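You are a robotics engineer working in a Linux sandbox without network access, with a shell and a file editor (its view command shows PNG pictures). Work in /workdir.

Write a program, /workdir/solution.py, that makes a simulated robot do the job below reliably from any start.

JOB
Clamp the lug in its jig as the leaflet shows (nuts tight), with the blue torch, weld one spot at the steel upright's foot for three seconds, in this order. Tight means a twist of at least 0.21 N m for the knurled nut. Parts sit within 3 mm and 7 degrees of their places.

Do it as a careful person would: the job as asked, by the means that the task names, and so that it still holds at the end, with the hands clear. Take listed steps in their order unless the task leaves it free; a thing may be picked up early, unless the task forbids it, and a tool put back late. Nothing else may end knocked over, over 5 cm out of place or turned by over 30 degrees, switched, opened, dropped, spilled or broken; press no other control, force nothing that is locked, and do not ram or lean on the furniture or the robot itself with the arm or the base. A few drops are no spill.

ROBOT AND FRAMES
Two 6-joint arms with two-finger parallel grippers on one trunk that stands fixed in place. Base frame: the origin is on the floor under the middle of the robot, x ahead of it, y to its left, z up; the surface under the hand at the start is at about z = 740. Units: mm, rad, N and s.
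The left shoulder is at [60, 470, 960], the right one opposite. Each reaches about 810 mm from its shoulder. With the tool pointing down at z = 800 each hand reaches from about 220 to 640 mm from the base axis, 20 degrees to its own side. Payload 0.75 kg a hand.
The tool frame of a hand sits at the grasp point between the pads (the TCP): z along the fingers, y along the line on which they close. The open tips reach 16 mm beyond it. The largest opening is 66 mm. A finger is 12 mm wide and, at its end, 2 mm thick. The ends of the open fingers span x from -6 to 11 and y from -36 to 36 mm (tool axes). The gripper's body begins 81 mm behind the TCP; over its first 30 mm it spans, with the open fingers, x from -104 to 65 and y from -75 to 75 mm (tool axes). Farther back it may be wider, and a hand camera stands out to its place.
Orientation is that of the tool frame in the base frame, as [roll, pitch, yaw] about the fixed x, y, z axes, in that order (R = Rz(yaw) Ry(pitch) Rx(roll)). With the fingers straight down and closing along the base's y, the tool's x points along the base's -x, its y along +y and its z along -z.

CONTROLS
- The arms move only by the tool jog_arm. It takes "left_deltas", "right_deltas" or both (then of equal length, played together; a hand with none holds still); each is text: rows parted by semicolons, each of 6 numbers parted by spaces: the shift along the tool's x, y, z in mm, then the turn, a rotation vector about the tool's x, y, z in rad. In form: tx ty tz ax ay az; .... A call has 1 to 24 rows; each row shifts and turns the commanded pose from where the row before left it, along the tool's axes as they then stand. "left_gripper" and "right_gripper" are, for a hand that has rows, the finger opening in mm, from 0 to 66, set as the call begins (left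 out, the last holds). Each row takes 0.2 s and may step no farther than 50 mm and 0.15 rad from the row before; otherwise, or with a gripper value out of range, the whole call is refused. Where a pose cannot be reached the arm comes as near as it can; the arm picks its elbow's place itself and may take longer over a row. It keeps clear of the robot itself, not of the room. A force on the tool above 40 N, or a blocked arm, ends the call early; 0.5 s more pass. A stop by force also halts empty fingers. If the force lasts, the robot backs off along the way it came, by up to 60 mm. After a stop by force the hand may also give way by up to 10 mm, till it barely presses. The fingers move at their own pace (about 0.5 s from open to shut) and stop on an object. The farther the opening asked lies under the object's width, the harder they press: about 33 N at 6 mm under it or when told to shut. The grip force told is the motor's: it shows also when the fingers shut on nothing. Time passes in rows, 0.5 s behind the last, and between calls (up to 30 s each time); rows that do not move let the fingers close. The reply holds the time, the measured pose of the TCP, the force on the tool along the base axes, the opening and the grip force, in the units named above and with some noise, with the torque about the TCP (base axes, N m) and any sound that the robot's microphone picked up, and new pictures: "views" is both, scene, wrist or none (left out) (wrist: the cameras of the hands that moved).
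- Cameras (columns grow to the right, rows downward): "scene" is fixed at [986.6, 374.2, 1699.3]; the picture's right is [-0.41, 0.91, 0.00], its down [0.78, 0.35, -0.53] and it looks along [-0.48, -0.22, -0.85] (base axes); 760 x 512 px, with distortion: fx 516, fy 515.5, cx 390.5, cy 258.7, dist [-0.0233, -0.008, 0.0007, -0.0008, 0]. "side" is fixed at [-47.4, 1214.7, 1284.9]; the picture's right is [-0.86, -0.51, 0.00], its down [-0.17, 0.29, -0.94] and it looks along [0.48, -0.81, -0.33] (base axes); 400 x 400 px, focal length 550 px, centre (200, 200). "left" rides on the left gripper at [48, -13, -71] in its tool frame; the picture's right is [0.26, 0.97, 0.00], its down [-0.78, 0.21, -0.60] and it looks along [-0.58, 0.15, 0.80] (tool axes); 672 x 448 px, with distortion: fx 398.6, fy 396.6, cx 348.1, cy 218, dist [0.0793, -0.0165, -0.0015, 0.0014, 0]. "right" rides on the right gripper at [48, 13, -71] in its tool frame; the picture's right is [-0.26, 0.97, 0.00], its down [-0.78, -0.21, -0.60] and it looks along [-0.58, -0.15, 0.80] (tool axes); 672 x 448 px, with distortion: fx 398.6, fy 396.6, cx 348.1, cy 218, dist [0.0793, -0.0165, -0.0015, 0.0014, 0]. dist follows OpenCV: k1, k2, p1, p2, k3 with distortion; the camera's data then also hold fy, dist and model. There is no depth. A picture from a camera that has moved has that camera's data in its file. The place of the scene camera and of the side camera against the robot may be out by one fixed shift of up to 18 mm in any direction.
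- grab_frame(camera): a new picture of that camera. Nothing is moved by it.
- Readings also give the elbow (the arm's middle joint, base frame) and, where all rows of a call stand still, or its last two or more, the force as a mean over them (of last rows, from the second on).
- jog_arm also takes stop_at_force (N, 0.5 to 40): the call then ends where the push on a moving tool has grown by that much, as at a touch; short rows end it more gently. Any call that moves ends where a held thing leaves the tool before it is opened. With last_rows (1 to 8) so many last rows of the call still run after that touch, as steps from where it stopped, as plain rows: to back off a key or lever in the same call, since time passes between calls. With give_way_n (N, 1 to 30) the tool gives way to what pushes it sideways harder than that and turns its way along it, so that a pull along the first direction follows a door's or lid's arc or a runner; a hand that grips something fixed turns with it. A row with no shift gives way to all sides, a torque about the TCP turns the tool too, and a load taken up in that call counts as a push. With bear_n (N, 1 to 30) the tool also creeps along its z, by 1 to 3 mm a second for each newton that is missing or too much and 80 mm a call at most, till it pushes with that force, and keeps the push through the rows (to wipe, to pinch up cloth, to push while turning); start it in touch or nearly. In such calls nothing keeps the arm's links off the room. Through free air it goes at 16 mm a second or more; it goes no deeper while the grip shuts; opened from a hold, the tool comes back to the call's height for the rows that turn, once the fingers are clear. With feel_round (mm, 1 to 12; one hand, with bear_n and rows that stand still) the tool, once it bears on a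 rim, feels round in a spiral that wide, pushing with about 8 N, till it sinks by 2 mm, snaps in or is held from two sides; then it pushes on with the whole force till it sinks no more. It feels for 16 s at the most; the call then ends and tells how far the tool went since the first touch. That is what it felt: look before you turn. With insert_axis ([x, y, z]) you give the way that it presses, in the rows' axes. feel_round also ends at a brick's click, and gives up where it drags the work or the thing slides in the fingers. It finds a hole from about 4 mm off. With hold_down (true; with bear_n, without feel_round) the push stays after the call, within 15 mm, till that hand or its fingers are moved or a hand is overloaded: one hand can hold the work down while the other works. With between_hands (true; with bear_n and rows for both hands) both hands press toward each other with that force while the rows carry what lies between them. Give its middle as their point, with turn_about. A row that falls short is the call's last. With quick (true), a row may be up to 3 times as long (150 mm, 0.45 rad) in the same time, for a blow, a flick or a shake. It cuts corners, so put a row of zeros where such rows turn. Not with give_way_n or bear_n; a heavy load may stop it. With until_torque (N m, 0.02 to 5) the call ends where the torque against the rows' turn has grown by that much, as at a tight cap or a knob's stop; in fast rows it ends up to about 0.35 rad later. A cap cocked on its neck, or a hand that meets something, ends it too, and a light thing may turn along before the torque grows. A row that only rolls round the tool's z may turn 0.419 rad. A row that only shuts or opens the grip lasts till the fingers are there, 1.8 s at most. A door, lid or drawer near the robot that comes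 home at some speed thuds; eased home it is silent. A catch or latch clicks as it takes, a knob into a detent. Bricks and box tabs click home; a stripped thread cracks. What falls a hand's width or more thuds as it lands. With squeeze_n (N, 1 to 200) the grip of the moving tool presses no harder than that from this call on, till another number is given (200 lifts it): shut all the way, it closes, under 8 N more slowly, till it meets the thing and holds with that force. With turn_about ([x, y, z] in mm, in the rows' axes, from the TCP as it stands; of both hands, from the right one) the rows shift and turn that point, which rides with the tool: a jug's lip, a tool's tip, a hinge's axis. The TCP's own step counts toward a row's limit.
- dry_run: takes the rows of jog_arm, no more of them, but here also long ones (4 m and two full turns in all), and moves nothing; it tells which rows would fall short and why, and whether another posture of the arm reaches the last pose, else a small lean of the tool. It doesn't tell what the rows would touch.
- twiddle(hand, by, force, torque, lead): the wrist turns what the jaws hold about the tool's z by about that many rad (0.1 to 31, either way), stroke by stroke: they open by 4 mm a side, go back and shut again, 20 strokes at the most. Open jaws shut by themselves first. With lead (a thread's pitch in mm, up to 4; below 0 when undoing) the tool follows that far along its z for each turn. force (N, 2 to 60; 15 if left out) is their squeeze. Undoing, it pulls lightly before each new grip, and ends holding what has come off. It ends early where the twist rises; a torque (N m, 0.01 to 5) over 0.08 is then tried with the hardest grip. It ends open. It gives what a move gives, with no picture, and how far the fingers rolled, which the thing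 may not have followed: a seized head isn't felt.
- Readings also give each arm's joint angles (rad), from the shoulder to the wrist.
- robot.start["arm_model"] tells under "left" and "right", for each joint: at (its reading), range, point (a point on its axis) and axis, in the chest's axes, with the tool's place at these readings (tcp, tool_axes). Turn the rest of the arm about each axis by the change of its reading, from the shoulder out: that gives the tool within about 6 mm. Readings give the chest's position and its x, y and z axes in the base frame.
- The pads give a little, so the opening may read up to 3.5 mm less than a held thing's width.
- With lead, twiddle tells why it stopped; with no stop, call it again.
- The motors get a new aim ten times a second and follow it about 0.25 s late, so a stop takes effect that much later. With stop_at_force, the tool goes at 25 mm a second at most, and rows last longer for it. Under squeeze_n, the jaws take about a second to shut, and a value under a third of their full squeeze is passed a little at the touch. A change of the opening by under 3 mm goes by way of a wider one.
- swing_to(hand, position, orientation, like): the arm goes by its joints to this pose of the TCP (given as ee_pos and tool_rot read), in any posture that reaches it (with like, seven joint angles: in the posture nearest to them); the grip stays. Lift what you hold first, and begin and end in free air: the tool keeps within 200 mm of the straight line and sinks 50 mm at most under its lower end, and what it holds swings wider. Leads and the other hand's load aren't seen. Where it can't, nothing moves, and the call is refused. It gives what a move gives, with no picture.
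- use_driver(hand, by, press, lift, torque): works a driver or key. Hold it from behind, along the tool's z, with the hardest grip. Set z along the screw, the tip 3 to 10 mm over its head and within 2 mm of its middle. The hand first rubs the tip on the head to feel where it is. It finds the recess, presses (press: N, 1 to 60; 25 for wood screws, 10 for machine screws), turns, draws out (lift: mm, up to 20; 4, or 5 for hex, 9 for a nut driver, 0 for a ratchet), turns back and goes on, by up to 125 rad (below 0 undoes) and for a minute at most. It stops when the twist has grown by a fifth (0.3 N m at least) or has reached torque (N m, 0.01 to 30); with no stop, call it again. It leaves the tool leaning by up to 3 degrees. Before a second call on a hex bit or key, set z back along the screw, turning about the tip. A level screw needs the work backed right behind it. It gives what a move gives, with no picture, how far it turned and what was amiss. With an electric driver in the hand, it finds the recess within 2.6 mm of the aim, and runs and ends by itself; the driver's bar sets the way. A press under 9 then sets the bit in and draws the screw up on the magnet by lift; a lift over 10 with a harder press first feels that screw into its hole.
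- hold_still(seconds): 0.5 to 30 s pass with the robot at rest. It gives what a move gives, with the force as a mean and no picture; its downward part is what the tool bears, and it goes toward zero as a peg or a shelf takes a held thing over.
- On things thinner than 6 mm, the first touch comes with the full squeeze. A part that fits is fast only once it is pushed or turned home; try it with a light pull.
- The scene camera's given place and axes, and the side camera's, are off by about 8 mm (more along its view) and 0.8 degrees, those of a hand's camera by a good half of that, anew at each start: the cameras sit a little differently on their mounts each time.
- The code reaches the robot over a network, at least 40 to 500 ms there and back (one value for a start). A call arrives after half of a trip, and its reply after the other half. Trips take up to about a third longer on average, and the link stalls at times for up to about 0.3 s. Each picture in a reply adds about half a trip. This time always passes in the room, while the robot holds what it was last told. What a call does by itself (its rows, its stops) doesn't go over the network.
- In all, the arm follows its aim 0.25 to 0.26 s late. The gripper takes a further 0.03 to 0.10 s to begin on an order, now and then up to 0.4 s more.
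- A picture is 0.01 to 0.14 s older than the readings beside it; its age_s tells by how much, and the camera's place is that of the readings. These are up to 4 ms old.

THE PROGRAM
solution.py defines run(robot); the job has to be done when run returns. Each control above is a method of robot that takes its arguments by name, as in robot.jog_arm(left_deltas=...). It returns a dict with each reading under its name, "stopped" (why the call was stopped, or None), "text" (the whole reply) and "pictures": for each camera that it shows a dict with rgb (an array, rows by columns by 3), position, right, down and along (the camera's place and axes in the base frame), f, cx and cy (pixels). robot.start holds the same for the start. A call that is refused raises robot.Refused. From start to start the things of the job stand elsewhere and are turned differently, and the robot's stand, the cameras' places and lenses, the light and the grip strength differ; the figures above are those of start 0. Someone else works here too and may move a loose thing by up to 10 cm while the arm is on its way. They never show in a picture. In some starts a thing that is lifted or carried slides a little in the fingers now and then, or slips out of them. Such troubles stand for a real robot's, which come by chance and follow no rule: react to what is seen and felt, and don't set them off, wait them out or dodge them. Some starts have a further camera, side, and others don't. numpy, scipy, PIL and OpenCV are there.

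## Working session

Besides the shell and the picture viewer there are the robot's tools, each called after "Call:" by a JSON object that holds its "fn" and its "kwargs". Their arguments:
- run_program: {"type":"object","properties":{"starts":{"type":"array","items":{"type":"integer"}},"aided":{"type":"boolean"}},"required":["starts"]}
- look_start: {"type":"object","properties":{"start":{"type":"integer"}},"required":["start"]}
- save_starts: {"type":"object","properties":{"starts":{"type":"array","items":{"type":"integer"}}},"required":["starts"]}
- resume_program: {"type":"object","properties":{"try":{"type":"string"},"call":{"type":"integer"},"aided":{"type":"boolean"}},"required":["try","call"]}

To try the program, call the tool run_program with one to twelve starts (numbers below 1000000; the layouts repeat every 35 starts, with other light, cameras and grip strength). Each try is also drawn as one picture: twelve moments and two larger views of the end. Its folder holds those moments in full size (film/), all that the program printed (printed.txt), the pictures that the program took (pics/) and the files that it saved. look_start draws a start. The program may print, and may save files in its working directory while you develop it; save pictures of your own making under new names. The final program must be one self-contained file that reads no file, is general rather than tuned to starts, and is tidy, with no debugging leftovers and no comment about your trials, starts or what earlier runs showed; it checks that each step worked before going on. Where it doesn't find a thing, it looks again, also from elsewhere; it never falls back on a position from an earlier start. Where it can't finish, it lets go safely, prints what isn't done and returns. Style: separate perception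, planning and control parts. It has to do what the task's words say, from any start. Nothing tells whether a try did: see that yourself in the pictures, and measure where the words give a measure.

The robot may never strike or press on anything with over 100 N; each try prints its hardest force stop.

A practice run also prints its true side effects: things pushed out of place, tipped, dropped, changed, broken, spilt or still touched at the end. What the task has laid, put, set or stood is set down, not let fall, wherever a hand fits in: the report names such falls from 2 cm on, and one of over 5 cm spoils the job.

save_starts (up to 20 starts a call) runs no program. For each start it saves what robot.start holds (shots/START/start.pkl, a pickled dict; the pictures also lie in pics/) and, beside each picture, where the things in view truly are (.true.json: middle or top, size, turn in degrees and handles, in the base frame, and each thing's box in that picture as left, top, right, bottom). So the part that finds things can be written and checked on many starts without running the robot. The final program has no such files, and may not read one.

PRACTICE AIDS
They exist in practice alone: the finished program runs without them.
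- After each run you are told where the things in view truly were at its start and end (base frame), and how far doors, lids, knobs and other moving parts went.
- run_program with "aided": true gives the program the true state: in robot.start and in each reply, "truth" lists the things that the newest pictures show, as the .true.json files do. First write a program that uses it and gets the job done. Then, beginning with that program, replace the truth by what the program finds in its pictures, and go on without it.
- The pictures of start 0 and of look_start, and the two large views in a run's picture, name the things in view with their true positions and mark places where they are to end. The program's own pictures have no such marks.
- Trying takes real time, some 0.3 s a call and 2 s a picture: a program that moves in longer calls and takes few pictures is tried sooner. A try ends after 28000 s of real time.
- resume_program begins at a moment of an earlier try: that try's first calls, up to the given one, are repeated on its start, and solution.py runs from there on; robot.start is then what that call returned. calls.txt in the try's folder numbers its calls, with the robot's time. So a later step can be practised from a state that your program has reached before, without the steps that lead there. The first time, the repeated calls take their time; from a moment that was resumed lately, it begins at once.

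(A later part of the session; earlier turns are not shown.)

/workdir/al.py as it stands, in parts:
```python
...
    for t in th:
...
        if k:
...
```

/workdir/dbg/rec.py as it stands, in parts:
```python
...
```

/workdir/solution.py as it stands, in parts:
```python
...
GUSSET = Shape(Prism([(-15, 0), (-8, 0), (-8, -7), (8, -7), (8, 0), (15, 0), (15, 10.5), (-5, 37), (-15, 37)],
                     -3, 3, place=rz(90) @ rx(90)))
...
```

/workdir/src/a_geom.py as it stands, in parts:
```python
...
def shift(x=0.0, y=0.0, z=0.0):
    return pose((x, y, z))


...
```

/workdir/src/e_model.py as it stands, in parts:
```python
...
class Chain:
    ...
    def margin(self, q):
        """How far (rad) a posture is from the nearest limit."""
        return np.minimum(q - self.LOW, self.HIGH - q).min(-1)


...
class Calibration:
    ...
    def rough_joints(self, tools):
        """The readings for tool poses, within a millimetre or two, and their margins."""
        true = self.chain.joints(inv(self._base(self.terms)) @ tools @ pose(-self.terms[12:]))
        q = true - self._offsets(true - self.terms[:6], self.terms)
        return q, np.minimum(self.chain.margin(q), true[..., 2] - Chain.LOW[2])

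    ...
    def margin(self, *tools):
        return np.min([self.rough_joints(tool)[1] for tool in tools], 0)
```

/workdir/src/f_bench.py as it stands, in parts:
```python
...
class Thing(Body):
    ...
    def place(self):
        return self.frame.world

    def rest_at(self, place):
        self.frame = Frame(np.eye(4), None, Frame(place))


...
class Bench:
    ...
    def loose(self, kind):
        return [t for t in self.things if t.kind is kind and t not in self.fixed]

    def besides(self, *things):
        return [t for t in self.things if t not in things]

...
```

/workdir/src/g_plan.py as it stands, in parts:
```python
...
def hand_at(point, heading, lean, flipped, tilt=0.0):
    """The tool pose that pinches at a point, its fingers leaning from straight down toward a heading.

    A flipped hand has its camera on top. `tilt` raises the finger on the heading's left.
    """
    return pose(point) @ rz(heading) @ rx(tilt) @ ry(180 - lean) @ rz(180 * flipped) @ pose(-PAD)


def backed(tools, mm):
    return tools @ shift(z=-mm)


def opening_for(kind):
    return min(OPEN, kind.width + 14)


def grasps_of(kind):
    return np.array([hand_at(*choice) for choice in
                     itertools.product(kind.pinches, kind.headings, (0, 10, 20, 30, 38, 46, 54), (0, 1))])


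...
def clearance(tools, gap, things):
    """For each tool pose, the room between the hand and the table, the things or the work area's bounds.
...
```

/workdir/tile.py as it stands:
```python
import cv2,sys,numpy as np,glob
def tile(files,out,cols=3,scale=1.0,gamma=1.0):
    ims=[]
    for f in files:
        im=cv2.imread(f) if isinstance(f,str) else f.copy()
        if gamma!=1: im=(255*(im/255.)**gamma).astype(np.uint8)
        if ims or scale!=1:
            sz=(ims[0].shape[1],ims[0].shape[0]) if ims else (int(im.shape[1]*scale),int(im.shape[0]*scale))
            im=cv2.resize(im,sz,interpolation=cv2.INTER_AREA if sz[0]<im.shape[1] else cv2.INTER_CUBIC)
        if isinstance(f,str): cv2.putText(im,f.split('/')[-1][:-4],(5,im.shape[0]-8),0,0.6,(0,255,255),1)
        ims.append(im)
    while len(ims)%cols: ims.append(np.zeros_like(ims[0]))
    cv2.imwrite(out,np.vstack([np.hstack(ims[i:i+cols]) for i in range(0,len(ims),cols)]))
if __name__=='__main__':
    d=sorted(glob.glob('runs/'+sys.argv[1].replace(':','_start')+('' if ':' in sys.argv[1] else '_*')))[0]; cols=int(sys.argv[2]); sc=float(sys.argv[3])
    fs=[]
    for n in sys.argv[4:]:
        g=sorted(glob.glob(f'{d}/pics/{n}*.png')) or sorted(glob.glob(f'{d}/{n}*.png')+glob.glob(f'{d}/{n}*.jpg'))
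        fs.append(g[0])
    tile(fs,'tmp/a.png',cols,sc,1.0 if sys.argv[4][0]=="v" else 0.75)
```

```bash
    def stroke(arm, nut, grasps, **options):
        postures = [arm.calibration.joints(nut.place @ grasp) for grasp in grasps]
        stopped = arm.follow(postures[:1] * 2 + postures, **options)
        note("stroke", options.get("opening"), len(grasps), arm.gap, "F", arm.force, "M", arm.moment, "err", deg(mismatch(nut.place @ grasps[-1], arm.tool)))  #DBG
        return stopped

    def screw_down(self, nut, seat):
        nut.rest_at(shift(*seat[:2, 3], nut.place[2, 3]))
        arm, grasps = self.planner.strokes(nut)
        note("STROKES", arm.hand, len(grasps), describe(grasps[0]), describe(grasps[-1]))  #DBG
        self.rest(self.other(arm))
        arm.travel(within_reach(arm, shift(z=45) @ nut.place @ grasps[0]), opening=opening_for(NUT))
        arm.glide(shift(z=22) @ nut.place @ grasps[0], pace=6)
        self.nut_height(arm, nut)
        arm.glide(nut.place @ grasps[0], pace=3)
        for _ in range(450 // len(grasps)):
            arm.settle(nut.place @ grasps[0], 1.5)
            left = self.nut_height(arm, nut) - seat[2, 3]
            stopped = self.stroke(arm, nut, grasps, free=False, opening=0, squeeze_n=15 if left > 4 else HARD, until_torque=TIGHT)
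            reached = np.argmin([apart(arm.tool, nut.place @ grasp)[1] for grasp in grasps])
            self.stroke(arm, nut, grasps[reached::-1], opening=opening_for(NUT))
            if stopped and left < 1:
                break
        checkpoint("snug", self)  #DBG
        middle = grasps[len(grasps) // 2 - 2:len(grasps) // 2 + 3]
        self.stroke(arm, nut, grasps[:len(grasps) // 2 + 3])
        for _ in range(5):
            self.stroke(arm, nut, middle[::-1], opening=opening_for(NUT))
            self.stroke(arm, nut, middle, free=False, opening=0, squeeze_n=HARD)
        self.let_go(arm, NUT)
        self.nut_height(arm, nut)

    # ---- The weld

    def weld(self):
        torch, = self.bench.loose(TORCH)
        stand, = self.bench.loose(STAND)
        move, squeeze = self.planner.weld(torch)
        arm, other = move.arm, self.other(move.arm)
        note("WELD", round(move.score, 2), six(move.goal), (move.goal @ NOZZLE)[:3, 2])  #DBG
        self.take(move)
        arms = self.bring(move, 25)
        for height in (4, 0):
            arm.glide(shift(z=height) @ move.goal @ self.sight(arms, self.bench.fixed), pace=2)
        self.sight(arms, self.bench.fixed)
        note("nozzle", apply(torch.place, NOZZLE[:3, 3]) - CORNER)  #DBG
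        self.rest(other)
        other.travel(within_reach(other, backed(torch.place @ squeeze, 110)), opening=OPEN)
        for distance in (45, 0):
            self.sight([arm, other], self.bench.fixed)
            other.glide(backed(torch.place @ squeeze, distance), pace=6)
        other.settle(torch.place @ squeeze, 1)
        self.sight([arm, other], self.bench.fixed)
        other.grip(0, rows=3, squeeze_n=HARD)
        note(other.time, other.gap, versus(torch))  #DBG
        other.view()
        other.grip(0, rows=9)
        note(other.time, other.gap, versus(torch))  #DBG
        other.grip(OPEN)
        note(other.time, other.gap)  #DBG
        other.glide(backed(other.tool, 70))
        other.view()
        other.swing(within_reach(other, backed(other.tool, 40)))
        self.rest(other)
        arm.glide(shift(0, -20, 40) @ arm.tool)
        back = Move(0, arm, torch, move.grasp, stand.place @ CRADLE, False)
        self.lower(self.bring(back, 45), [stand], back.goal, 0)
        self.let_go(arm, TORCH)
        self.rest(arm)


E
cat >> src/g_plan.py <<'E'
def sweep_from(point):
    """Points that cover the work area, those on the side of `point` first."""
    side = 1 if point[1] > 0 else -1
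    half = [(-20, 190), (-20, 430), (-130, 480), (-130, 300), (-130, 130), (120, 130), (120, 300), (120, 480)]
    return [(x, y * side) for x, y in half] + [(0, 0)] + [(x, -y * side) for x, y in half]


E
cat >> dbg/rec.py <<'E'
REC = None; JIG_AT = None
def note(*a):
    print(REC.n if REC else '', *[str(x).replace('  ', ' ').replace('  ', ' ') if isinstance(x, np.ndarray) else x for x in a])
def describe(T):
    return 'head %.0f lean %.0f camz %.1f' % (bearing(T[:3, 2]) if T[2, 2] > -.999 else bearing(-T[:3, 0]), np.degrees(np.arccos(np.clip(-T[2, 2], -1, 1))), T[2, 0])
def versus(thing):
    if not REC: return ''
    tr = [t for e in REC.log[-2:] for t in e['reply'].get('truth', []) if t['name'].endswith(thing.kind.name)]
    if not tr or JIG_AT is None: return ''
    t = min(tr, key=lambda t: np.linalg.norm(np.array(t['centre']) - JIG_AT - thing.place[:3, 3]))
    return 'TRUE %s %s %s' % (np.array(t['centre']) - JIG_AT, t.get('yaw'), t.get('tilt'))
E
cat > exp/main.py <<'E'
def run(robot):
    global JIG_AT
    r=Rec(robot,N0)
    try:
        if STATE: job=restore(STATE); JIG_AT=job.jig_at
        else:
            job=Job(r); to=[t for t in r.start.get('truth',[]) if t['name']=='blue torch']
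            JIG_AT=job.jig_at=np.array([round((to[0]['centre'][0]-465)/50)*50+445,round(to[0]['centre'][1],-1)+280,740]) if to else None
            job.survey(); checkpoint('survey',job)
        for kind,seat in LEAFLET[len(job.bench.fixed)-1:STOP]:
            job.install(kind,seat); checkpoint(kind.name,job)
        if STOP>8: job.weld()
    except Exception: traceback.print_exc(file=sys.stdout)
    finally: r.save(); print('\n'*1500+' '*600)
E
sed -i 's/^import pickle, time/import sys, pickle, time/' dbg/rec.py
python3 - <<'E'
s=open('build.py').read()
s=s.replace("a=sys.argv[1:]","import os\na=sys.argv[1:]").replace("N0={n}\\n'","N0={n}\\nSTOP={os.environ.get(\"STOP\",9)}\\n'")
open('build.py','w').write(s)
s=open('al.py').read()
s=s.replace(",'/workdir/exp/lib.py'","")
s+='''
class FakeArm:
    def __init__(s,h,origin):
        s.hand=h; s.chain=CAL[h].chain; s.calibration=Calibration(s.chain); s.calibration.origin=np.array(origin,float); s.mount=told_mount(h); s.wanted=np.zeros(6); s.q=s.wanted=rest_posture(s); s.held=None; s.gap=66
def fake(n):
    th=things(n); to=[t for t in th if t['name']=='blue torch'][0]; J=np.array([to['centre'][0]-20,round(to['centre'][1],-1)+280,740]); b=Bench()
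    for t in th:
        k={'slotted plate':BOARD,'strap clamp':CLAMP,'knurled nut':NUT,'blue torch':TORCH}.get(t['name'])
        if k:
            T=shift(*(np.array(t['centre'])-J)[:2])@rz(t['yaw'])@{BOARD:shift(0,50),TORCH:rz(180)}.get(k,np.eye(4)); f=Frame(T); b.things+=[Thing(m,f,l) for m,l in SETS[k]]
    return b,Planner(b,[FakeArm(h,J) for h in('left','right')]),J
'''
open('al.py','w').write(s)
E
cat > tmp/plan.py <<'E'
from al import *
import os
for n in eval(os.environ.get('N','range(35)')):
    b,P,J=fake(n); t0=time.time(); out=[]
    for kind,seat in LEAFLET:
        try:
            for att in range(3):
                m=P.next_move(b.loose(kind),seat,.4+.2*att); T=m.goal@m.grasp; h=''
                if m.final:
                    m.arm.held=m.thing; h='' if P.viewpoint(P.arms[m.arm is P.arms[0]],m.arm,[T,shift(z=kind.entry+25)@T,backed(T,35)],66,Thing(kind,Frame(shift(z=kind.entry)@m.goal)),T[:3,1]) is not None else '?'; m.arm.held=None
                out.append('%s%s%.0f%s:%.2f%s%s'%(kind.name[0],m.arm.hand[0].upper(),np.degrees(np.arccos(np.clip(-T[2,2],-1,1))),'f' if T[2,0]>0 else '',m.score,h,' ' if m.final else '>')); m.thing.rest_at(m.goal)
                if m.final: b.fixed.append(m.thing); break
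            if kind is NUT: a,g=P.strokes(m.thing); out.append('(%s%.0f/%d) '%(a.hand[0].upper(),np.degrees(np.arccos(np.clip(-g[0][2,2],-1,1))),6*len(g)-6))
        except Trouble as e: out.append('FAIL-'+kind.name+' ')
        except IndexError: out.append('none ')
    try: m,s=P.weld(b.loose(TORCH)[0]); out.append('w%.2f'%m.score)
    except Trouble: out.append('FAIL-weld')
    print(n,J[:2],''.join(out),'%.0fs'%(time.time()-t0),flush=True)
E
N='[17,2,9]' python3 - < tmp/plan.py
```

```text
17 [445.  20.] pL30f:0.96 cL30f:0.71 cL20f:0.99 nR38f:0.91 (L38/114) nR30f:1.00 (L0/144) uL20f:0.99 gL38f:1.00>gL38f:1.00 gL20f:0.99>gL30f:1.00 w1.05 4s
2 [445. -80.] pL10f:0.86>pR10f:0.86 cL20f:0.99>cR30f:1.00 cL38f:0.57 nR30f:1.00 (R10/144) nR38f:1.00 (R0/150) uL20f:0.95>uR38f:1.00 gL20f:0.68>gL46f:0.68 gL30f:0.94>gL46f:0.94 w0.97 6s
9 [545.  20.] pL38f:0.50 FAIL-clamp cL38f:1.00 nL38f:0.18 (L46/42) nR30f:1.00 (L20/144) uL46f:0.84 gL20f:0.31>gL46f:0.31 gL20f:0.58 w1.03 6s
```

```bash
cd /workdir; cat > tmp/x.py <<'E'
from al import *
def table(P,b,arm,thing,place,seat=False):
    G=grasps_of(thing.kind); T=place@G; k=thing.kind
    m=[arm.calibration.margin(x) for x in (T,backed(T,35),shift(z=k.entry+25)@T)]; c=clearance(T,opening_for(k),b.besides(thing)); c0=clearance(T,opening_for(k),[])
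    for i in range(len(G)):
        if m[0][i]>-.1: print('  ',describe(T[i]),np.array([x[i] for x in m]),'clear %.1f %.1f'%(c[i],c0[i]),arm.calibration.rough_joints(T[i])[0])
b,P,J=fake(17)
for k,s in LEAFLET[:6]: t=b.loose(k)[0]; t.rest_at(s); b.fixed.append(t)
g=b.loose(GUSSET)[0]; table(P,b,P.arms[0],g,g.place); print(); table(P,b,P.arms[0],g,LEAFLET[6][1])
b,P,J=fake(9)
for k,s in LEAFLET[:5]: t=b.loose(k)[0]; t.rest_at(s); b.fixed.append(t)
n=b.fixed[4]; A=P.arms[0]
for lean in (46,50,54,58,62):
  for f in (0,1):
    T=n.place@np.array([hand_at((0,0,12),h,lean,f) for h in range(0,-80,-8)]); print(lean,f,A.calibration.margin(T),clearance(T,43,b.besides(n)).round())
for lean in (46,50,54,58,62,66):
  for f in (0,1):
    T=LEAFLET[1][1]@np.array([hand_at((x,0,8),0,lean,f) for x in (0,-10,-20)]); print(lean,f,A.calibration.margin(T),A.calibration.margin(shift(z=45)@T),clearance(T,36,b.fixed[:2]).round())
E
python3 - < tmp/x.py
```

```text
   head -157 lean 0 camz -0.0 [0.44 0.44 0.44] clear 8.5 8.5 [-0.18  0.89  1.27 -0.    0.98  2.56]
   head 23 lean 0 camz 0.0 [0.49 0.55 0.54] clear -35.3 -35.3 [-0.17  0.9   1.24 -0.    0.99 -0.57]
   head -157 lean 10 camz -0.2 [0.36 0.36 0.36] clear -9.5 -9.5 [-0.14  0.99  1.09 -0.09  1.22  2.64]
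   head -157 lean 10 camz 0.2 [0.38 0.42 0.44] clear -61.2 -61.2 [-0.13  1.01  1.05 -0.09  1.23 -0.49]
   head -157 lean 20 camz -0.3 [0.27 0.28 0.32] clear -26.1 -26.1 [-0.1   1.12  0.87 -0.17  1.47  2.68]
   head -157 lean 20 camz 0.3 [0.25 0.26 0.3 ] clear -84.1 -84.1 [-0.1   1.14  0.83 -0.17  1.48 -0.46]
   head -157 lean 30 camz -0.5 [0.11 0.05 0.16] clear -42.3 -42.3 [-0.07  1.28  0.59 -0.23  1.74  2.68]
   head -157 lean 30 camz 0.5 [ 0.08 -0.03  0.13] clear -103.5 -103.5 [-0.07  1.31  0.54 -0.23  1.76 -0.46]
   head 23 lean 0 camz -0.0 [0.49 0.55 0.54] clear -35.3 -35.3 [-0.17  0.9   1.24  0.    0.99 -0.57]
   head -157 lean 0 camz 0.0 [0.44 0.44 0.44] clear 8.5 8.5 [-0.18  0.89  1.27  0.    0.98  2.56]
   head 23 lean 10 camz -0.2 [0.55 0.62 0.63] clear -7.6 -7.6 [-0.21  0.82  1.41  0.14  0.77 -0.71]
   head 23 lean 10 camz 0.2 [0.54 0.57 0.57] clear 12.4 27.3 [-0.22  0.81  1.43  0.15  0.76  2.42]
   head 23 lean 20 camz -0.3 [0.35 0.42 0.43] clear 11.0 17.9 [-0.26  0.77  1.55  0.4   0.57 -0.97]
   head 23 lean 20 camz 0.3 [0.34 0.4  0.42] clear 11.7 27.9 [-0.27  0.77  1.57  0.41  0.56  2.15]
   head 23 lean 30 camz -0.5 [0.23 0.28 0.29] clear 10.5 26.7 [-0.31  0.75  1.67  0.85  0.45 -1.44]
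   head 23 lean 30 camz 0.5 [0.22 0.27 0.28] clear 11.1 27.3 [-0.32  0.75  1.69  0.88  0.44  1.66]
   head 23 lean 38 camz -0.6 [0.23 0.27 0.26] clear 10.1 26.3 [-0.35  0.75  1.75  1.32  0.45 -1.93]
   head 23 lean 38 camz 0.6 [0.23 0.27 0.26] clear 10.8 27.0 [-0.36  0.75  1.77  1.35  0.45  1.17]
   head 23 lean 46 camz -0.7 [0.2  0.29 0.32] clear 9.9 26.1 [-0.4   0.78  1.82  1.7   0.55 -2.34]
   head 23 lean 46 camz 0.7 [0.18 0.27 0.32] clear 10.5 21.5 [-0.4   0.78  1.83  1.72  0.55  0.77]
   head 23 lean 54 camz -0.8 [-0.03  0.05  0.07] clear 9.8 26.0 [-0.43  0.82  1.86  1.93  0.69 -2.6 ]
   head 23 lean 54 camz 0.8 [-0.04  0.04  0.05] clear 0.0 0.0 [-0.44  0.83  1.86  1.94  0.7   0.52]

   head 90 lean 0 camz 0.0 [-0.04 -0.15 -0.13] clear -2.9 37.0 [-0.82  1.38  0.26 -0.    1.5  -2.39]
   head -90 lean 10 camz -0.2 [0.18 0.25 0.22] clear -3.1 37.0 [-0.78  1.21  0.6  -0.13  1.21  0.83]
   head -90 lean 10 camz 0.2 [0.2  0.27 0.24] clear 3.0 37.0 [-0.77  1.19  0.65 -0.13  1.18 -2.3 ]
   head -90 lean 20 camz -0.3 [0.28 0.36 0.33] clear 4.6 37.0 [-0.73  1.11  0.84 -0.31  0.98  0.98]
   head -90 lean 20 camz 0.3 [0.29 0.38 0.34] clear 6.3 37.0 [-0.73  1.1   0.87 -0.32  0.96 -2.14]
   head -90 lean 30 camz -0.5 [0.34 0.43 0.39] clear 6.8 37.0 [-0.69  1.05  1.01 -0.56  0.81  1.22]
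   head -90 lean 30 camz 0.5 [0.34 0.43 0.4 ] clear 6.2 37.0 [-0.68  1.05  1.03 -0.57  0.8  -1.9 ]
   head -90 lean 38 camz -0.6 [0.36 0.45 0.42] clear 6.9 37.0 [-0.65  1.03  1.11 -0.82  0.74  1.47]
   head -90 lean 38 camz 0.6 [0.36 0.45 0.42] clear 6.3 37.0 [-0.64  1.03  1.13 -0.83  0.73 -1.65]
   head -90 lean 46 camz -0.7 [0.36 0.45 0.42] clear 7.1 37.0 [-0.61  1.03  1.19 -1.1   0.72  1.75]
   head -90 lean 46 camz 0.7 [0.35 0.44 0.42] clear 6.5 33.5 [-0.61  1.04  1.2  -1.11  0.72 -1.37]
   head -90 lean 54 camz -0.8 [0.34 0.42 0.41] clear 7.4 37.0 [-0.58  1.05  1.24 -1.36  0.76  2.01]
   head -90 lean 54 camz 0.8 [0.33 0.41 0.4 ] clear 6.7 12.0 [-0.58  1.06  1.25 -1.37  0.76 -1.11]
   head 90 lean 0 camz -0.0 [-0.04 -0.15 -0.13] clear -2.9 37.0 [-0.82  1.38  0.26  0.    1.5  -2.39]
46 0 [-0.16 -0.    0.08  0.12  0.14  0.15  0.14  0.11  0.06 -0.03] [12. 12. 11. 10.  9.  8.  7.  6.  6.  6.]
46 1 [-0.16  0.01  0.09  0.13  0.15 -0.07  0.15  0.12  0.07 -0.02] [-14. -14.  -1.  10.   9.   8.   7.   7.   7.   7.]
50 0 [-0.1   0.03  0.1   0.14  0.05  0.02  0.08  0.13  0.08  0.  ] [12. 12. 11. 10.  9.  8.  7.  6.  6.  6.]
50 1 [-0.08  0.04  0.11  0.15  0.03 -0.03  0.06  0.14  0.09  0.01] [-9. -9.  1. 10.  9.  8.  7.  7.  7.  7.]
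54 0 [-0.06  0.05  0.11  0.1  -0.05 -0.11 -0.01  0.14  0.1   0.02] [12. 11. 11. 10.  9.  8.  7.  6.  6.  6.]
54 1 [-0.05  0.05  0.12  0.09 -0.06 -0.13 -0.02  0.13  0.1   0.03] [-16. -16.  -1.   1.   1.   8.   7.   7.   7.   7.]
58 0 [-0.05  0.06  0.12  0.07 -0.09 -0.19 -0.04  0.12  0.1   0.03] [ 5.  4.  4. 10.  9.  8.  7.  6.  6.  6.]
58 1 [-0.04  0.06  0.12  0.07 -0.08 -0.63 -0.04  0.12  0.1   0.03] [-12. -12. -10. -10. -10.   6.   7.   7.   6.   6.]
62 0 [-0.04  0.05  0.12  0.09 -0.36 -1.06 -0.18  0.14  0.1   0.03] [ 1. -1. -1.  7.  8.  8.  7.  6.  6.  6.]
62 1 [-0.05  0.05  0.11  0.05 -0.43 -1.08 -0.25  0.14  0.1   0.03] [-20. -20. -20. -20. -14.  -1.  -1.  -1.  -1.  -1.]
46 0 [-0.17 -0.15 -0.07] [-0.16 -0.1   0.02] [10.  6.  2.]
46 1 [-0.17 -0.12 -0.05] [-0.16 -0.03  0.03] [-10.  -3. -11.]
50 0 [-0.18 -0.09 -0.04] [-0.09 -0.    0.05] [9. 7. 2.]
50 1 [-0.15 -0.08 -0.03] [-0.05  0.01  0.06] [-12.  -9. -13.]
54 0 [-0.13 -0.07 -0.02] [-0.02  0.03  0.07] [5. 5. 2.]
54 1 [-0.12 -0.06 -0.02] [-0.01  0.03  0.07] [-15. -15. -15.]
58 0 [-0.11 -0.06 -0.02] [-0.    0.04  0.08] [-2. -2. -2.]
58 1 [-0.1  -0.06 -0.02] [0.   0.04 0.08] [-16. -16. -16.]
62 0 [-0.1  -0.06 -0.03] [0.01 0.04 0.08] [-9. -9. -9.]
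62 1 [-0.1  -0.06 -0.03] [0.01 0.04 0.07] [-17. -17. -17.]
66 0 [-0.11 -0.07 -0.04] [0.   0.04 0.07] [-8. -8. -8.]
66 1 [-0.11 -0.08 -0.04] [-0.    0.03  0.06] [-29. -29. -29.]
```

```bash
cd /workdir; ls; wc -l src/*.py dbg/*.py exp/main.py; cat build.py; cat src/a_geom.py src/b_shapes.py
```

```text
al.py
ba.py
build.py
dbg
dev.py
exp
old
pics
runs
shots
shp.py
solution.py
src
start0
tile.py
tmp
viz.py
  174 src/a_geom.py
  108 src/b_shapes.py
  282 src/c_fit.py
   72 src/d_hand.py
  152 src/e_model.py
  152 src/f_bench.py
  295 src/g_plan.py
  116 src/h_arm.py
  328 src/j_job.py
   58 dbg/rec.py
   14 exp/main.py
 1751 total
"""python3 build.py [exp/file.py] [run:start call]  -> solution.py (debug);  python3 build.py final"""
import sys,glob,base64,zlib,re
import os
a=sys.argv[1:]
src=''.join(open(f).read() for f in sorted(glob.glob('src/[a-z]_*.py')))
if a[:1]==['final']:
    src=''.join(l for l in src.splitlines(True) if '#DBG' not in l)
    src=re.sub(r'\n{4,}','\n\n\n',src).rstrip()+'\n'
else:
    src+=open('dbg/rec.py').read(); blob=None; n=0
    if len(a)>1:
        n=int(a[2]); f=glob.glob('runs/'+a[1].replace(':','_start')+f'*/state_{n:04d}_*.pkl')[0]; print(f)
        blob=base64.b64encode(zlib.compress(open(f,'rb').read())).decode()
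    src+=f'STATE={blob!r}\nN0={n}\nSTOP={os.environ.get("STOP",9)}\n'+(open('exp/lib.py').read() if a[0].startswith('exp/e') else '')+open(a[0]).read()
compile(src,'solution.py','exec'); open('solution.py','w').write(src); print(len(src.splitlines()),'lines')
"""Clamps the lug in its jig and tacks the upright's foot.

The world's origin lies on the table under the middle of the jig, with x along the jig and away from the robot.
"""
import copy
import itertools
from dataclasses import dataclass

import cv2
import numpy as np
from scipy.linalg import block_diag, cho_factor, cho_solve
from scipy.spatial import ConvexHull
from scipy.spatial.transform import Rotation


# ======================================================================================
# Geometry: poses are 4 x 4 matrices, lengths are in mm
# ======================================================================================

def pose(position=(0, 0, 0), rotation=None):
    T = np.eye(4)
    T[:3, 3] = position
    if rotation is not None:
        T[:3, :3] = rotation
    return T


def shift(x=0.0, y=0.0, z=0.0):
    return pose((x, y, z))


def turn(axis, degrees):
    """A turn about the x (0), y (1) or z (2) axis."""
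    c, s = np.cos(np.radians(degrees)), np.sin(np.radians(degrees))
    i, j = (axis + 1) % 3, (axis + 2) % 3
    T = np.eye(4)
    T[i, i], T[i, j], T[j, i], T[j, j] = c, -s, s, c
    return T


def rx(degrees):
    return turn(0, degrees)


def ry(degrees):
    return turn(1, degrees)


def rz(degrees):
    return turn(2, degrees)


def inv(T):
    return pose(-T[:3, :3].T @ T[:3, 3], T[:3, :3].T)


def apply(T, points):
    return np.asarray(points, float) @ T[:3, :3].T + T[:3, 3]


def apply_each(poses, points):
    return points @ np.swapaxes(poses[..., :3, :3], -1, -2) + poses[..., None, :3, 3]


def to_step(T):
    """A pose as six numbers: its shift and its rotation vector."""
    return np.r_[T[:3, 3], Rotation.from_matrix(T[:3, :3]).as_rotvec()]


def from_step(step):
    return pose(step[:3], Rotation.from_rotvec(step[3:]).as_matrix())


def apart(A, B):
    """The distance (mm) and the angle (degrees) between two poses."""
    step = to_step(inv(A) @ B)
    return np.linalg.norm(step[:3]), np.degrees(np.linalg.norm(step[3:]))


def bearing(vector):
    return np.degrees(np.arctan2(vector[1], vector[0]))


def wrap(degrees):
    return (degrees + 180.0) % 360.0 - 180.0


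def unit(vectors):
    vectors = np.asarray(vectors, float)
    return vectors / np.maximum(np.linalg.norm(vectors, axis=-1, keepdims=True), 1e-9)


def spread(mm, degrees):
    """Six standard deviations of a pose; each argument is one number or three."""
    return np.r_[np.ones(3) * mm, np.radians(np.ones(3) * degrees)]


def rectangle(x, y, length, width):
    return np.array([[-1, -1], [1, -1], [1, 1], [-1, 1]]) * [length / 2, width / 2] + [x, y]


def circle(x, y, diameter, sides=24, phase=0.0):
    a = np.radians(phase) + np.arange(sides) * 2 * np.pi / sides
    return np.c_[np.cos(a), np.sin(a)] * diameter / 2 + [x, y]


class Prism:
    """An anticlockwise outline with holes, drawn out from z0 to z1 in the frame `place`."""

    CELL = 0.25

    def __init__(self, outline, z0, z1, holes=(), place=np.eye(4), top=1.0, foot=1.0, sides=1.0):
        self.rings = [np.asarray(outline, float)] + [np.asarray(h, float)[::-1] for h in holes]
        self.place, self.hull = place, ConvexHull(self.rings[0]).equations
        self.trust = (top, foot, sides)
        self.low = np.r_[self.rings[0].min(0), z0]
        self.high = np.r_[self.rings[0].max(0), z1]
        size = np.ceil((self.high - self.low)[1::-1] / self.CELL).astype(int) + 1
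        filled = np.zeros(size, np.uint8)
        cv2.fillPoly(filled, [np.round((r - self.low[:2]) / self.CELL).astype(np.int32) for r in self.rings], 1)
        self.filled = cv2.erode(filled, np.ones((3, 3), np.uint8), borderValue=0) > 0

    def edges(self):
        """Rows of: start, end, the two faces' normals, whether it is only a contour, and its weight."""
        rows, up = [], np.array([0.0, 0.0, 1.0])
        top, foot, sides = self.trust
        for ring in self.rings:
            corners = np.c_[ring, np.zeros(len(ring))]
            normals = np.cross(unit(np.roll(corners, -1, 0) - corners), up)
            for a, b, n, before in zip(corners, np.roll(corners, -1, 0), normals, np.roll(normals, 1, 0)):
                low, high = up * self.low[2], up * self.high[2]
                rows.append(np.r_[a + high, b + high, n, up, 0, top])
                rows.append(np.r_[a + low, b + low, n, -up, 0, foot])
                rows.append(np.r_[a + low, a + high, n, before, n @ before > 0.95, sides])
        rows = np.array([row for row in rows if row[13] > 0]).reshape(-1, 14)
        for k in range(0, 12, 3):
            rows[:, k:k + 3] = rows[:, k:k + 3] @ self.place[:3, :3].T + self.place[:3, 3] * (k < 6)
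        return rows

    def holds(self, points):
        """Which points (in the prism's own frame) lie in its material."""
        inside = np.all((points > self.low + 0.1) & (points < self.high - 0.1), axis=-1)
        cells = np.round((points[inside][:, :2] - self.low[:2]) / self.CELL).astype(int)
        inside[inside] = self.filled[cells[:, 1], cells[:, 0]]
        return inside

    def distance(self, points):
        """About how far points (in the prism's own frame) lie outside the prism's hull."""
        aside = (points[:, :2] @ self.hull[:, :2].T + self.hull[:, 2]).max(1)
        beyond = np.maximum(self.low[2] - points[:, 2], points[:, 2] - self.high[2])
        return np.hypot(aside.clip(0), beyond.clip(0)) + np.maximum(aside, beyond).clip(None, 0)

    def hides(self, eye, points):
        """Which points the prism hides from the eye."""
        back = inv(self.place)
        eye, points = apply(back, eye), apply(back, points)
        ways = eye - points + 1e-9
        a, b = (self.low - points) / ways, (self.high - points) / ways
        first, last = np.minimum(a, b).max(1).clip(0), np.maximum(a, b).min(1).clip(None, 1)
        hidden = last > first + 1e-4
        if hidden.any():
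            t = first[hidden, None] + (last - first)[hidden, None] * np.linspace(0.03, 0.97, 14)
            hidden[hidden] = self.holds(points[hidden, None] + t[..., None] * ways[hidden, None]).any(1)
        return hidden


class Shape:
    """A rigid thing made of prisms, and of lines that show from every side."""

    def __init__(self, *prisms, lines=()):
        self.prisms = prisms
        self.edges = np.vstack([p.edges() for p in prisms] + [np.r_[a, b, 0, 0, 1, 0, 0, -1, 0, 1] for a, b in lines])
        self.size = np.linalg.norm(self.edges[:, :3], axis=1).max()

# ======================================================================================
# The things of the job. Each frame has z up and its origin on the face that the thing rests on.
# ======================================================================================

JIG_TOP = 20.0
PLATE_TOP = JIG_TOP + 8.0
STUD_X, STUD_TOP = 73.7, JIG_TOP + 27.5
NOZZLE = shift(84) @ ry(135) @ shift(z=71.5)  # the nozzle's mouth on the torch, with z pointing out of it
CRADLE = shift(z=76)  # the torch in its stand


def block(x, y, length, width, z0, z1, **trust):
    return Prism(rectangle(x, y, length, width), z0, z1, **trust)


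def peg(x, y, diameter, flat, z0, z1):
    """A pin whose chamfer leaves a flat top."""
    return [Prism(circle(x, y, diameter), z0, z1 - 0.8, top=0, foot=0.3, sides=0.6),
            Prism(circle(x, y, flat), z1 - 0.8, z1, foot=0, sides=0)]


def jig_shape():
    prisms = [block(0, 0, 249.6, 129.6, 0, JIG_TOP - 0.9, foot=0.4)]
    for end in (-1, 1):
        prisms += peg(48 * end, -19, 7.6, 6.2, JIG_TOP, JIG_TOP + 7)
        prisms += peg(STUD_X * end, 0, 7.7, 6.4, JIG_TOP, STUD_TOP)
        prisms += peg(98 * end, 0, 5.9, 4.8, PLATE_TOP, JIG_TOP + 18.7)
        prisms += [block(98 * end, 0, 23.0, 25.2, JIG_TOP, PLATE_TOP - 0.2, foot=0.4)]
        prisms += [Prism(circle(112.3 * end, y, 10.2), JIG_TOP, JIG_TOP + 3.6, top=0.5, foot=0, sides=0)
                   for y in (-52.4, 52.4)]
    return Shape(*prisms)


def upright_shape():
    arc = np.radians(np.linspace(21, 159, 13))
    side = np.array([(20, -7), (20, 0), (35, 0), (35, 12.5)])
    outline = np.vstack([side, 21.8 * np.c_[np.cos(arc), np.sin(arc)] + [0, 43.2], side[::-1] * [-1, 1]])
    return Shape(Prism(outline, -3, 3, [circle(0, 44.0, 16.3)], rx(90)))


def torch_shape():
    """The torch's origin lies on the handle's axis under the trigger, and x points to the nozzle."""
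    def rounded(size, radius):
        return np.vstack([circle(x, y, 2 * radius, phase=180 + 90 * k)[:7]
                          for k, (x, y) in enumerate(rectangle(0, 0, size - 2 * radius, size - 2 * radius))])
    return Shape(Prism(rounded(32, 8.6), -107, 15, place=ry(90), top=0, foot=0),
                 Prism(rounded(24, 4), -112, 20, place=ry(90), top=0.3, foot=0.3, sides=0),
                 block(0, 0, 35.3, 15.6, 16, 22.4, sides=0),
                 Prism(circle(0, 0, 18), -141, -113, place=ry(90), top=0, foot=0, sides=0),
                 Prism(circle(0, 0, 21.8), 21, 37.6, place=ry(90), foot=0),
                 Prism(circle(0, 0, 11.8), 37.6, 80, place=ry(90), top=0),
                 Prism(circle(0, 0, 17.9), -44, -14, place=NOZZLE, top=0),
                 Prism(circle(0, 0, 13.9), -3, 0, place=NOZZLE, foot=0))


def stand_shape():
    side = np.array([(22, 4.7), (22, 62), (28.4, 76.4), (24.2, 76.4), (17.5, 62), (17.5, 60)])
    fork = np.vstack([side, side[::-1] * [-1, 1]])
    return Shape(block(-41.5, 0, 137.6, 68.6, 0, 4.7, foot=0.5),
                 *[Prism(fork, x - 4, x + 4, place=rz(90) @ rx(90), top=0.5, foot=0.5) for x in (-92.2, 10.8)])



@dataclass(eq=False)
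class Kind:
    name: str
    shape: Shape
    tint: tuple = None  # the logarithms of red over green and of green over blue
    pinches: tuple = ()  # points where the fingertips can hold it
    headings: tuple = (0, 180)  # bearings (degrees) square to the line on which the fingers close
    width: float = 0.0  # between the fingers
    twins: tuple = (0,)  # turns about z that leave it the same
    foot: float = 0.0  # how far it reaches below its origin
    entry: float = 0.0  # how high above its seat it meets its pins or its slot


JIG = Kind("jig", jig_shape())
STAND = Kind("stand", stand_shape())
BOARD = Kind("board", Shape(block(0, 0, 190, 190, 0, 7.7), block(0, 45, 190, 80, 7.7, 16.2)), tint=(0.18, 0.29))
PLATE = Kind("plate", Shape(Prism(rectangle(0, 0, 120, 58), 0, 8, foot=0.5, holes=[
    circle(-48, -19, 8.6), circle(48, -19, 8.6), rectangle(0, -6, 40.6, 6.6),
    rectangle(-25, 12, 6.6, 16.6), rectangle(25, 12, 6.6, 16.6)])), pinches=[(0, 0, 6)], width=58, entry=7)
CLAMP = Kind("clamp", Shape(Prism(rectangle(0, 0, 62, 22), 0, 12, [circle(-4, 0, 9), circle(20, 0, 7)])),
             tint=(0.8, 0.1), pinches=[(0, 0, 7), (0, 0, 9)], width=22, entry=19.5)
NUT = Kind("nut", Shape(Prism(circle(0, 0, 29.0), 6, 18, [circle(0, 0, 9.2)]), Prism(circle(0, 0, 16.4), 0, 6, top=0)),
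           tint=(0.16, 0.66), pinches=[(0, 0, 12)], headings=range(0, 360, 20), twins=range(0, 360, 15), width=29.5,
           entry=8)
UPRIGHT = Kind("upright", upright_shape(), pinches=[(0, 0, 56)], width=6, twins=(0, 180), foot=7, entry=7)
GUSSET = Kind("gusset", Shape(Prism([(-15, 0), (-8, 0), (-8, -7), (8, -7), (8, 0), (15, 0), (15, 10.5), (-5, 37),
                                     (-15, 37)], -3, 3, place=rz(90) @ rx(90))),
              pinches=[(0, -3, 16)], headings=(-90, 90), width=6, foot=7, entry=7)
TORCH = Kind("torch", torch_shape(), tint=(-0.3, -0.4), pinches=[(-45, 0, -5)], width=32, entry=17)

# What stands together at the start; the first of each set is found by its colour.
SETS = {BOARD: [(BOARD, shift()), (PLATE, shift(0, -50, 20)), (UPRIGHT, shift(-60, 45, 16) @ rz(90)),
                (GUSSET, shift(0, 45.5, 16)), (GUSSET, shift(60, 45.5, 16))],
        TORCH: [(TORCH, CRADLE), (STAND, shift())],
        CLAMP: [(CLAMP, shift())],
        NUT: [(NUT, shift())]}

# The leaflet: each part and its seat on the jig, in order.
LEAFLET = [(PLATE, shift(z=JIG_TOP)),
           (CLAMP, shift(STUD_X + 4, 0, PLATE_TOP)), (CLAMP, rz(180) @ shift(STUD_X + 4, 0, PLATE_TOP)),
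           (NUT, shift(STUD_X, 0, PLATE_TOP + 12)), (NUT, shift(-STUD_X, 0, PLATE_TOP + 12)),
           (UPRIGHT, shift(0, -6, PLATE_TOP)),
           (GUSSET, shift(25, 12.3, PLATE_TOP)), (GUSSET, shift(-25, 12.3, PLATE_TOP))]
CORNER = np.array([0.0, -9.0, PLATE_TOP])  # the upright's foot, on the side without gussets
```

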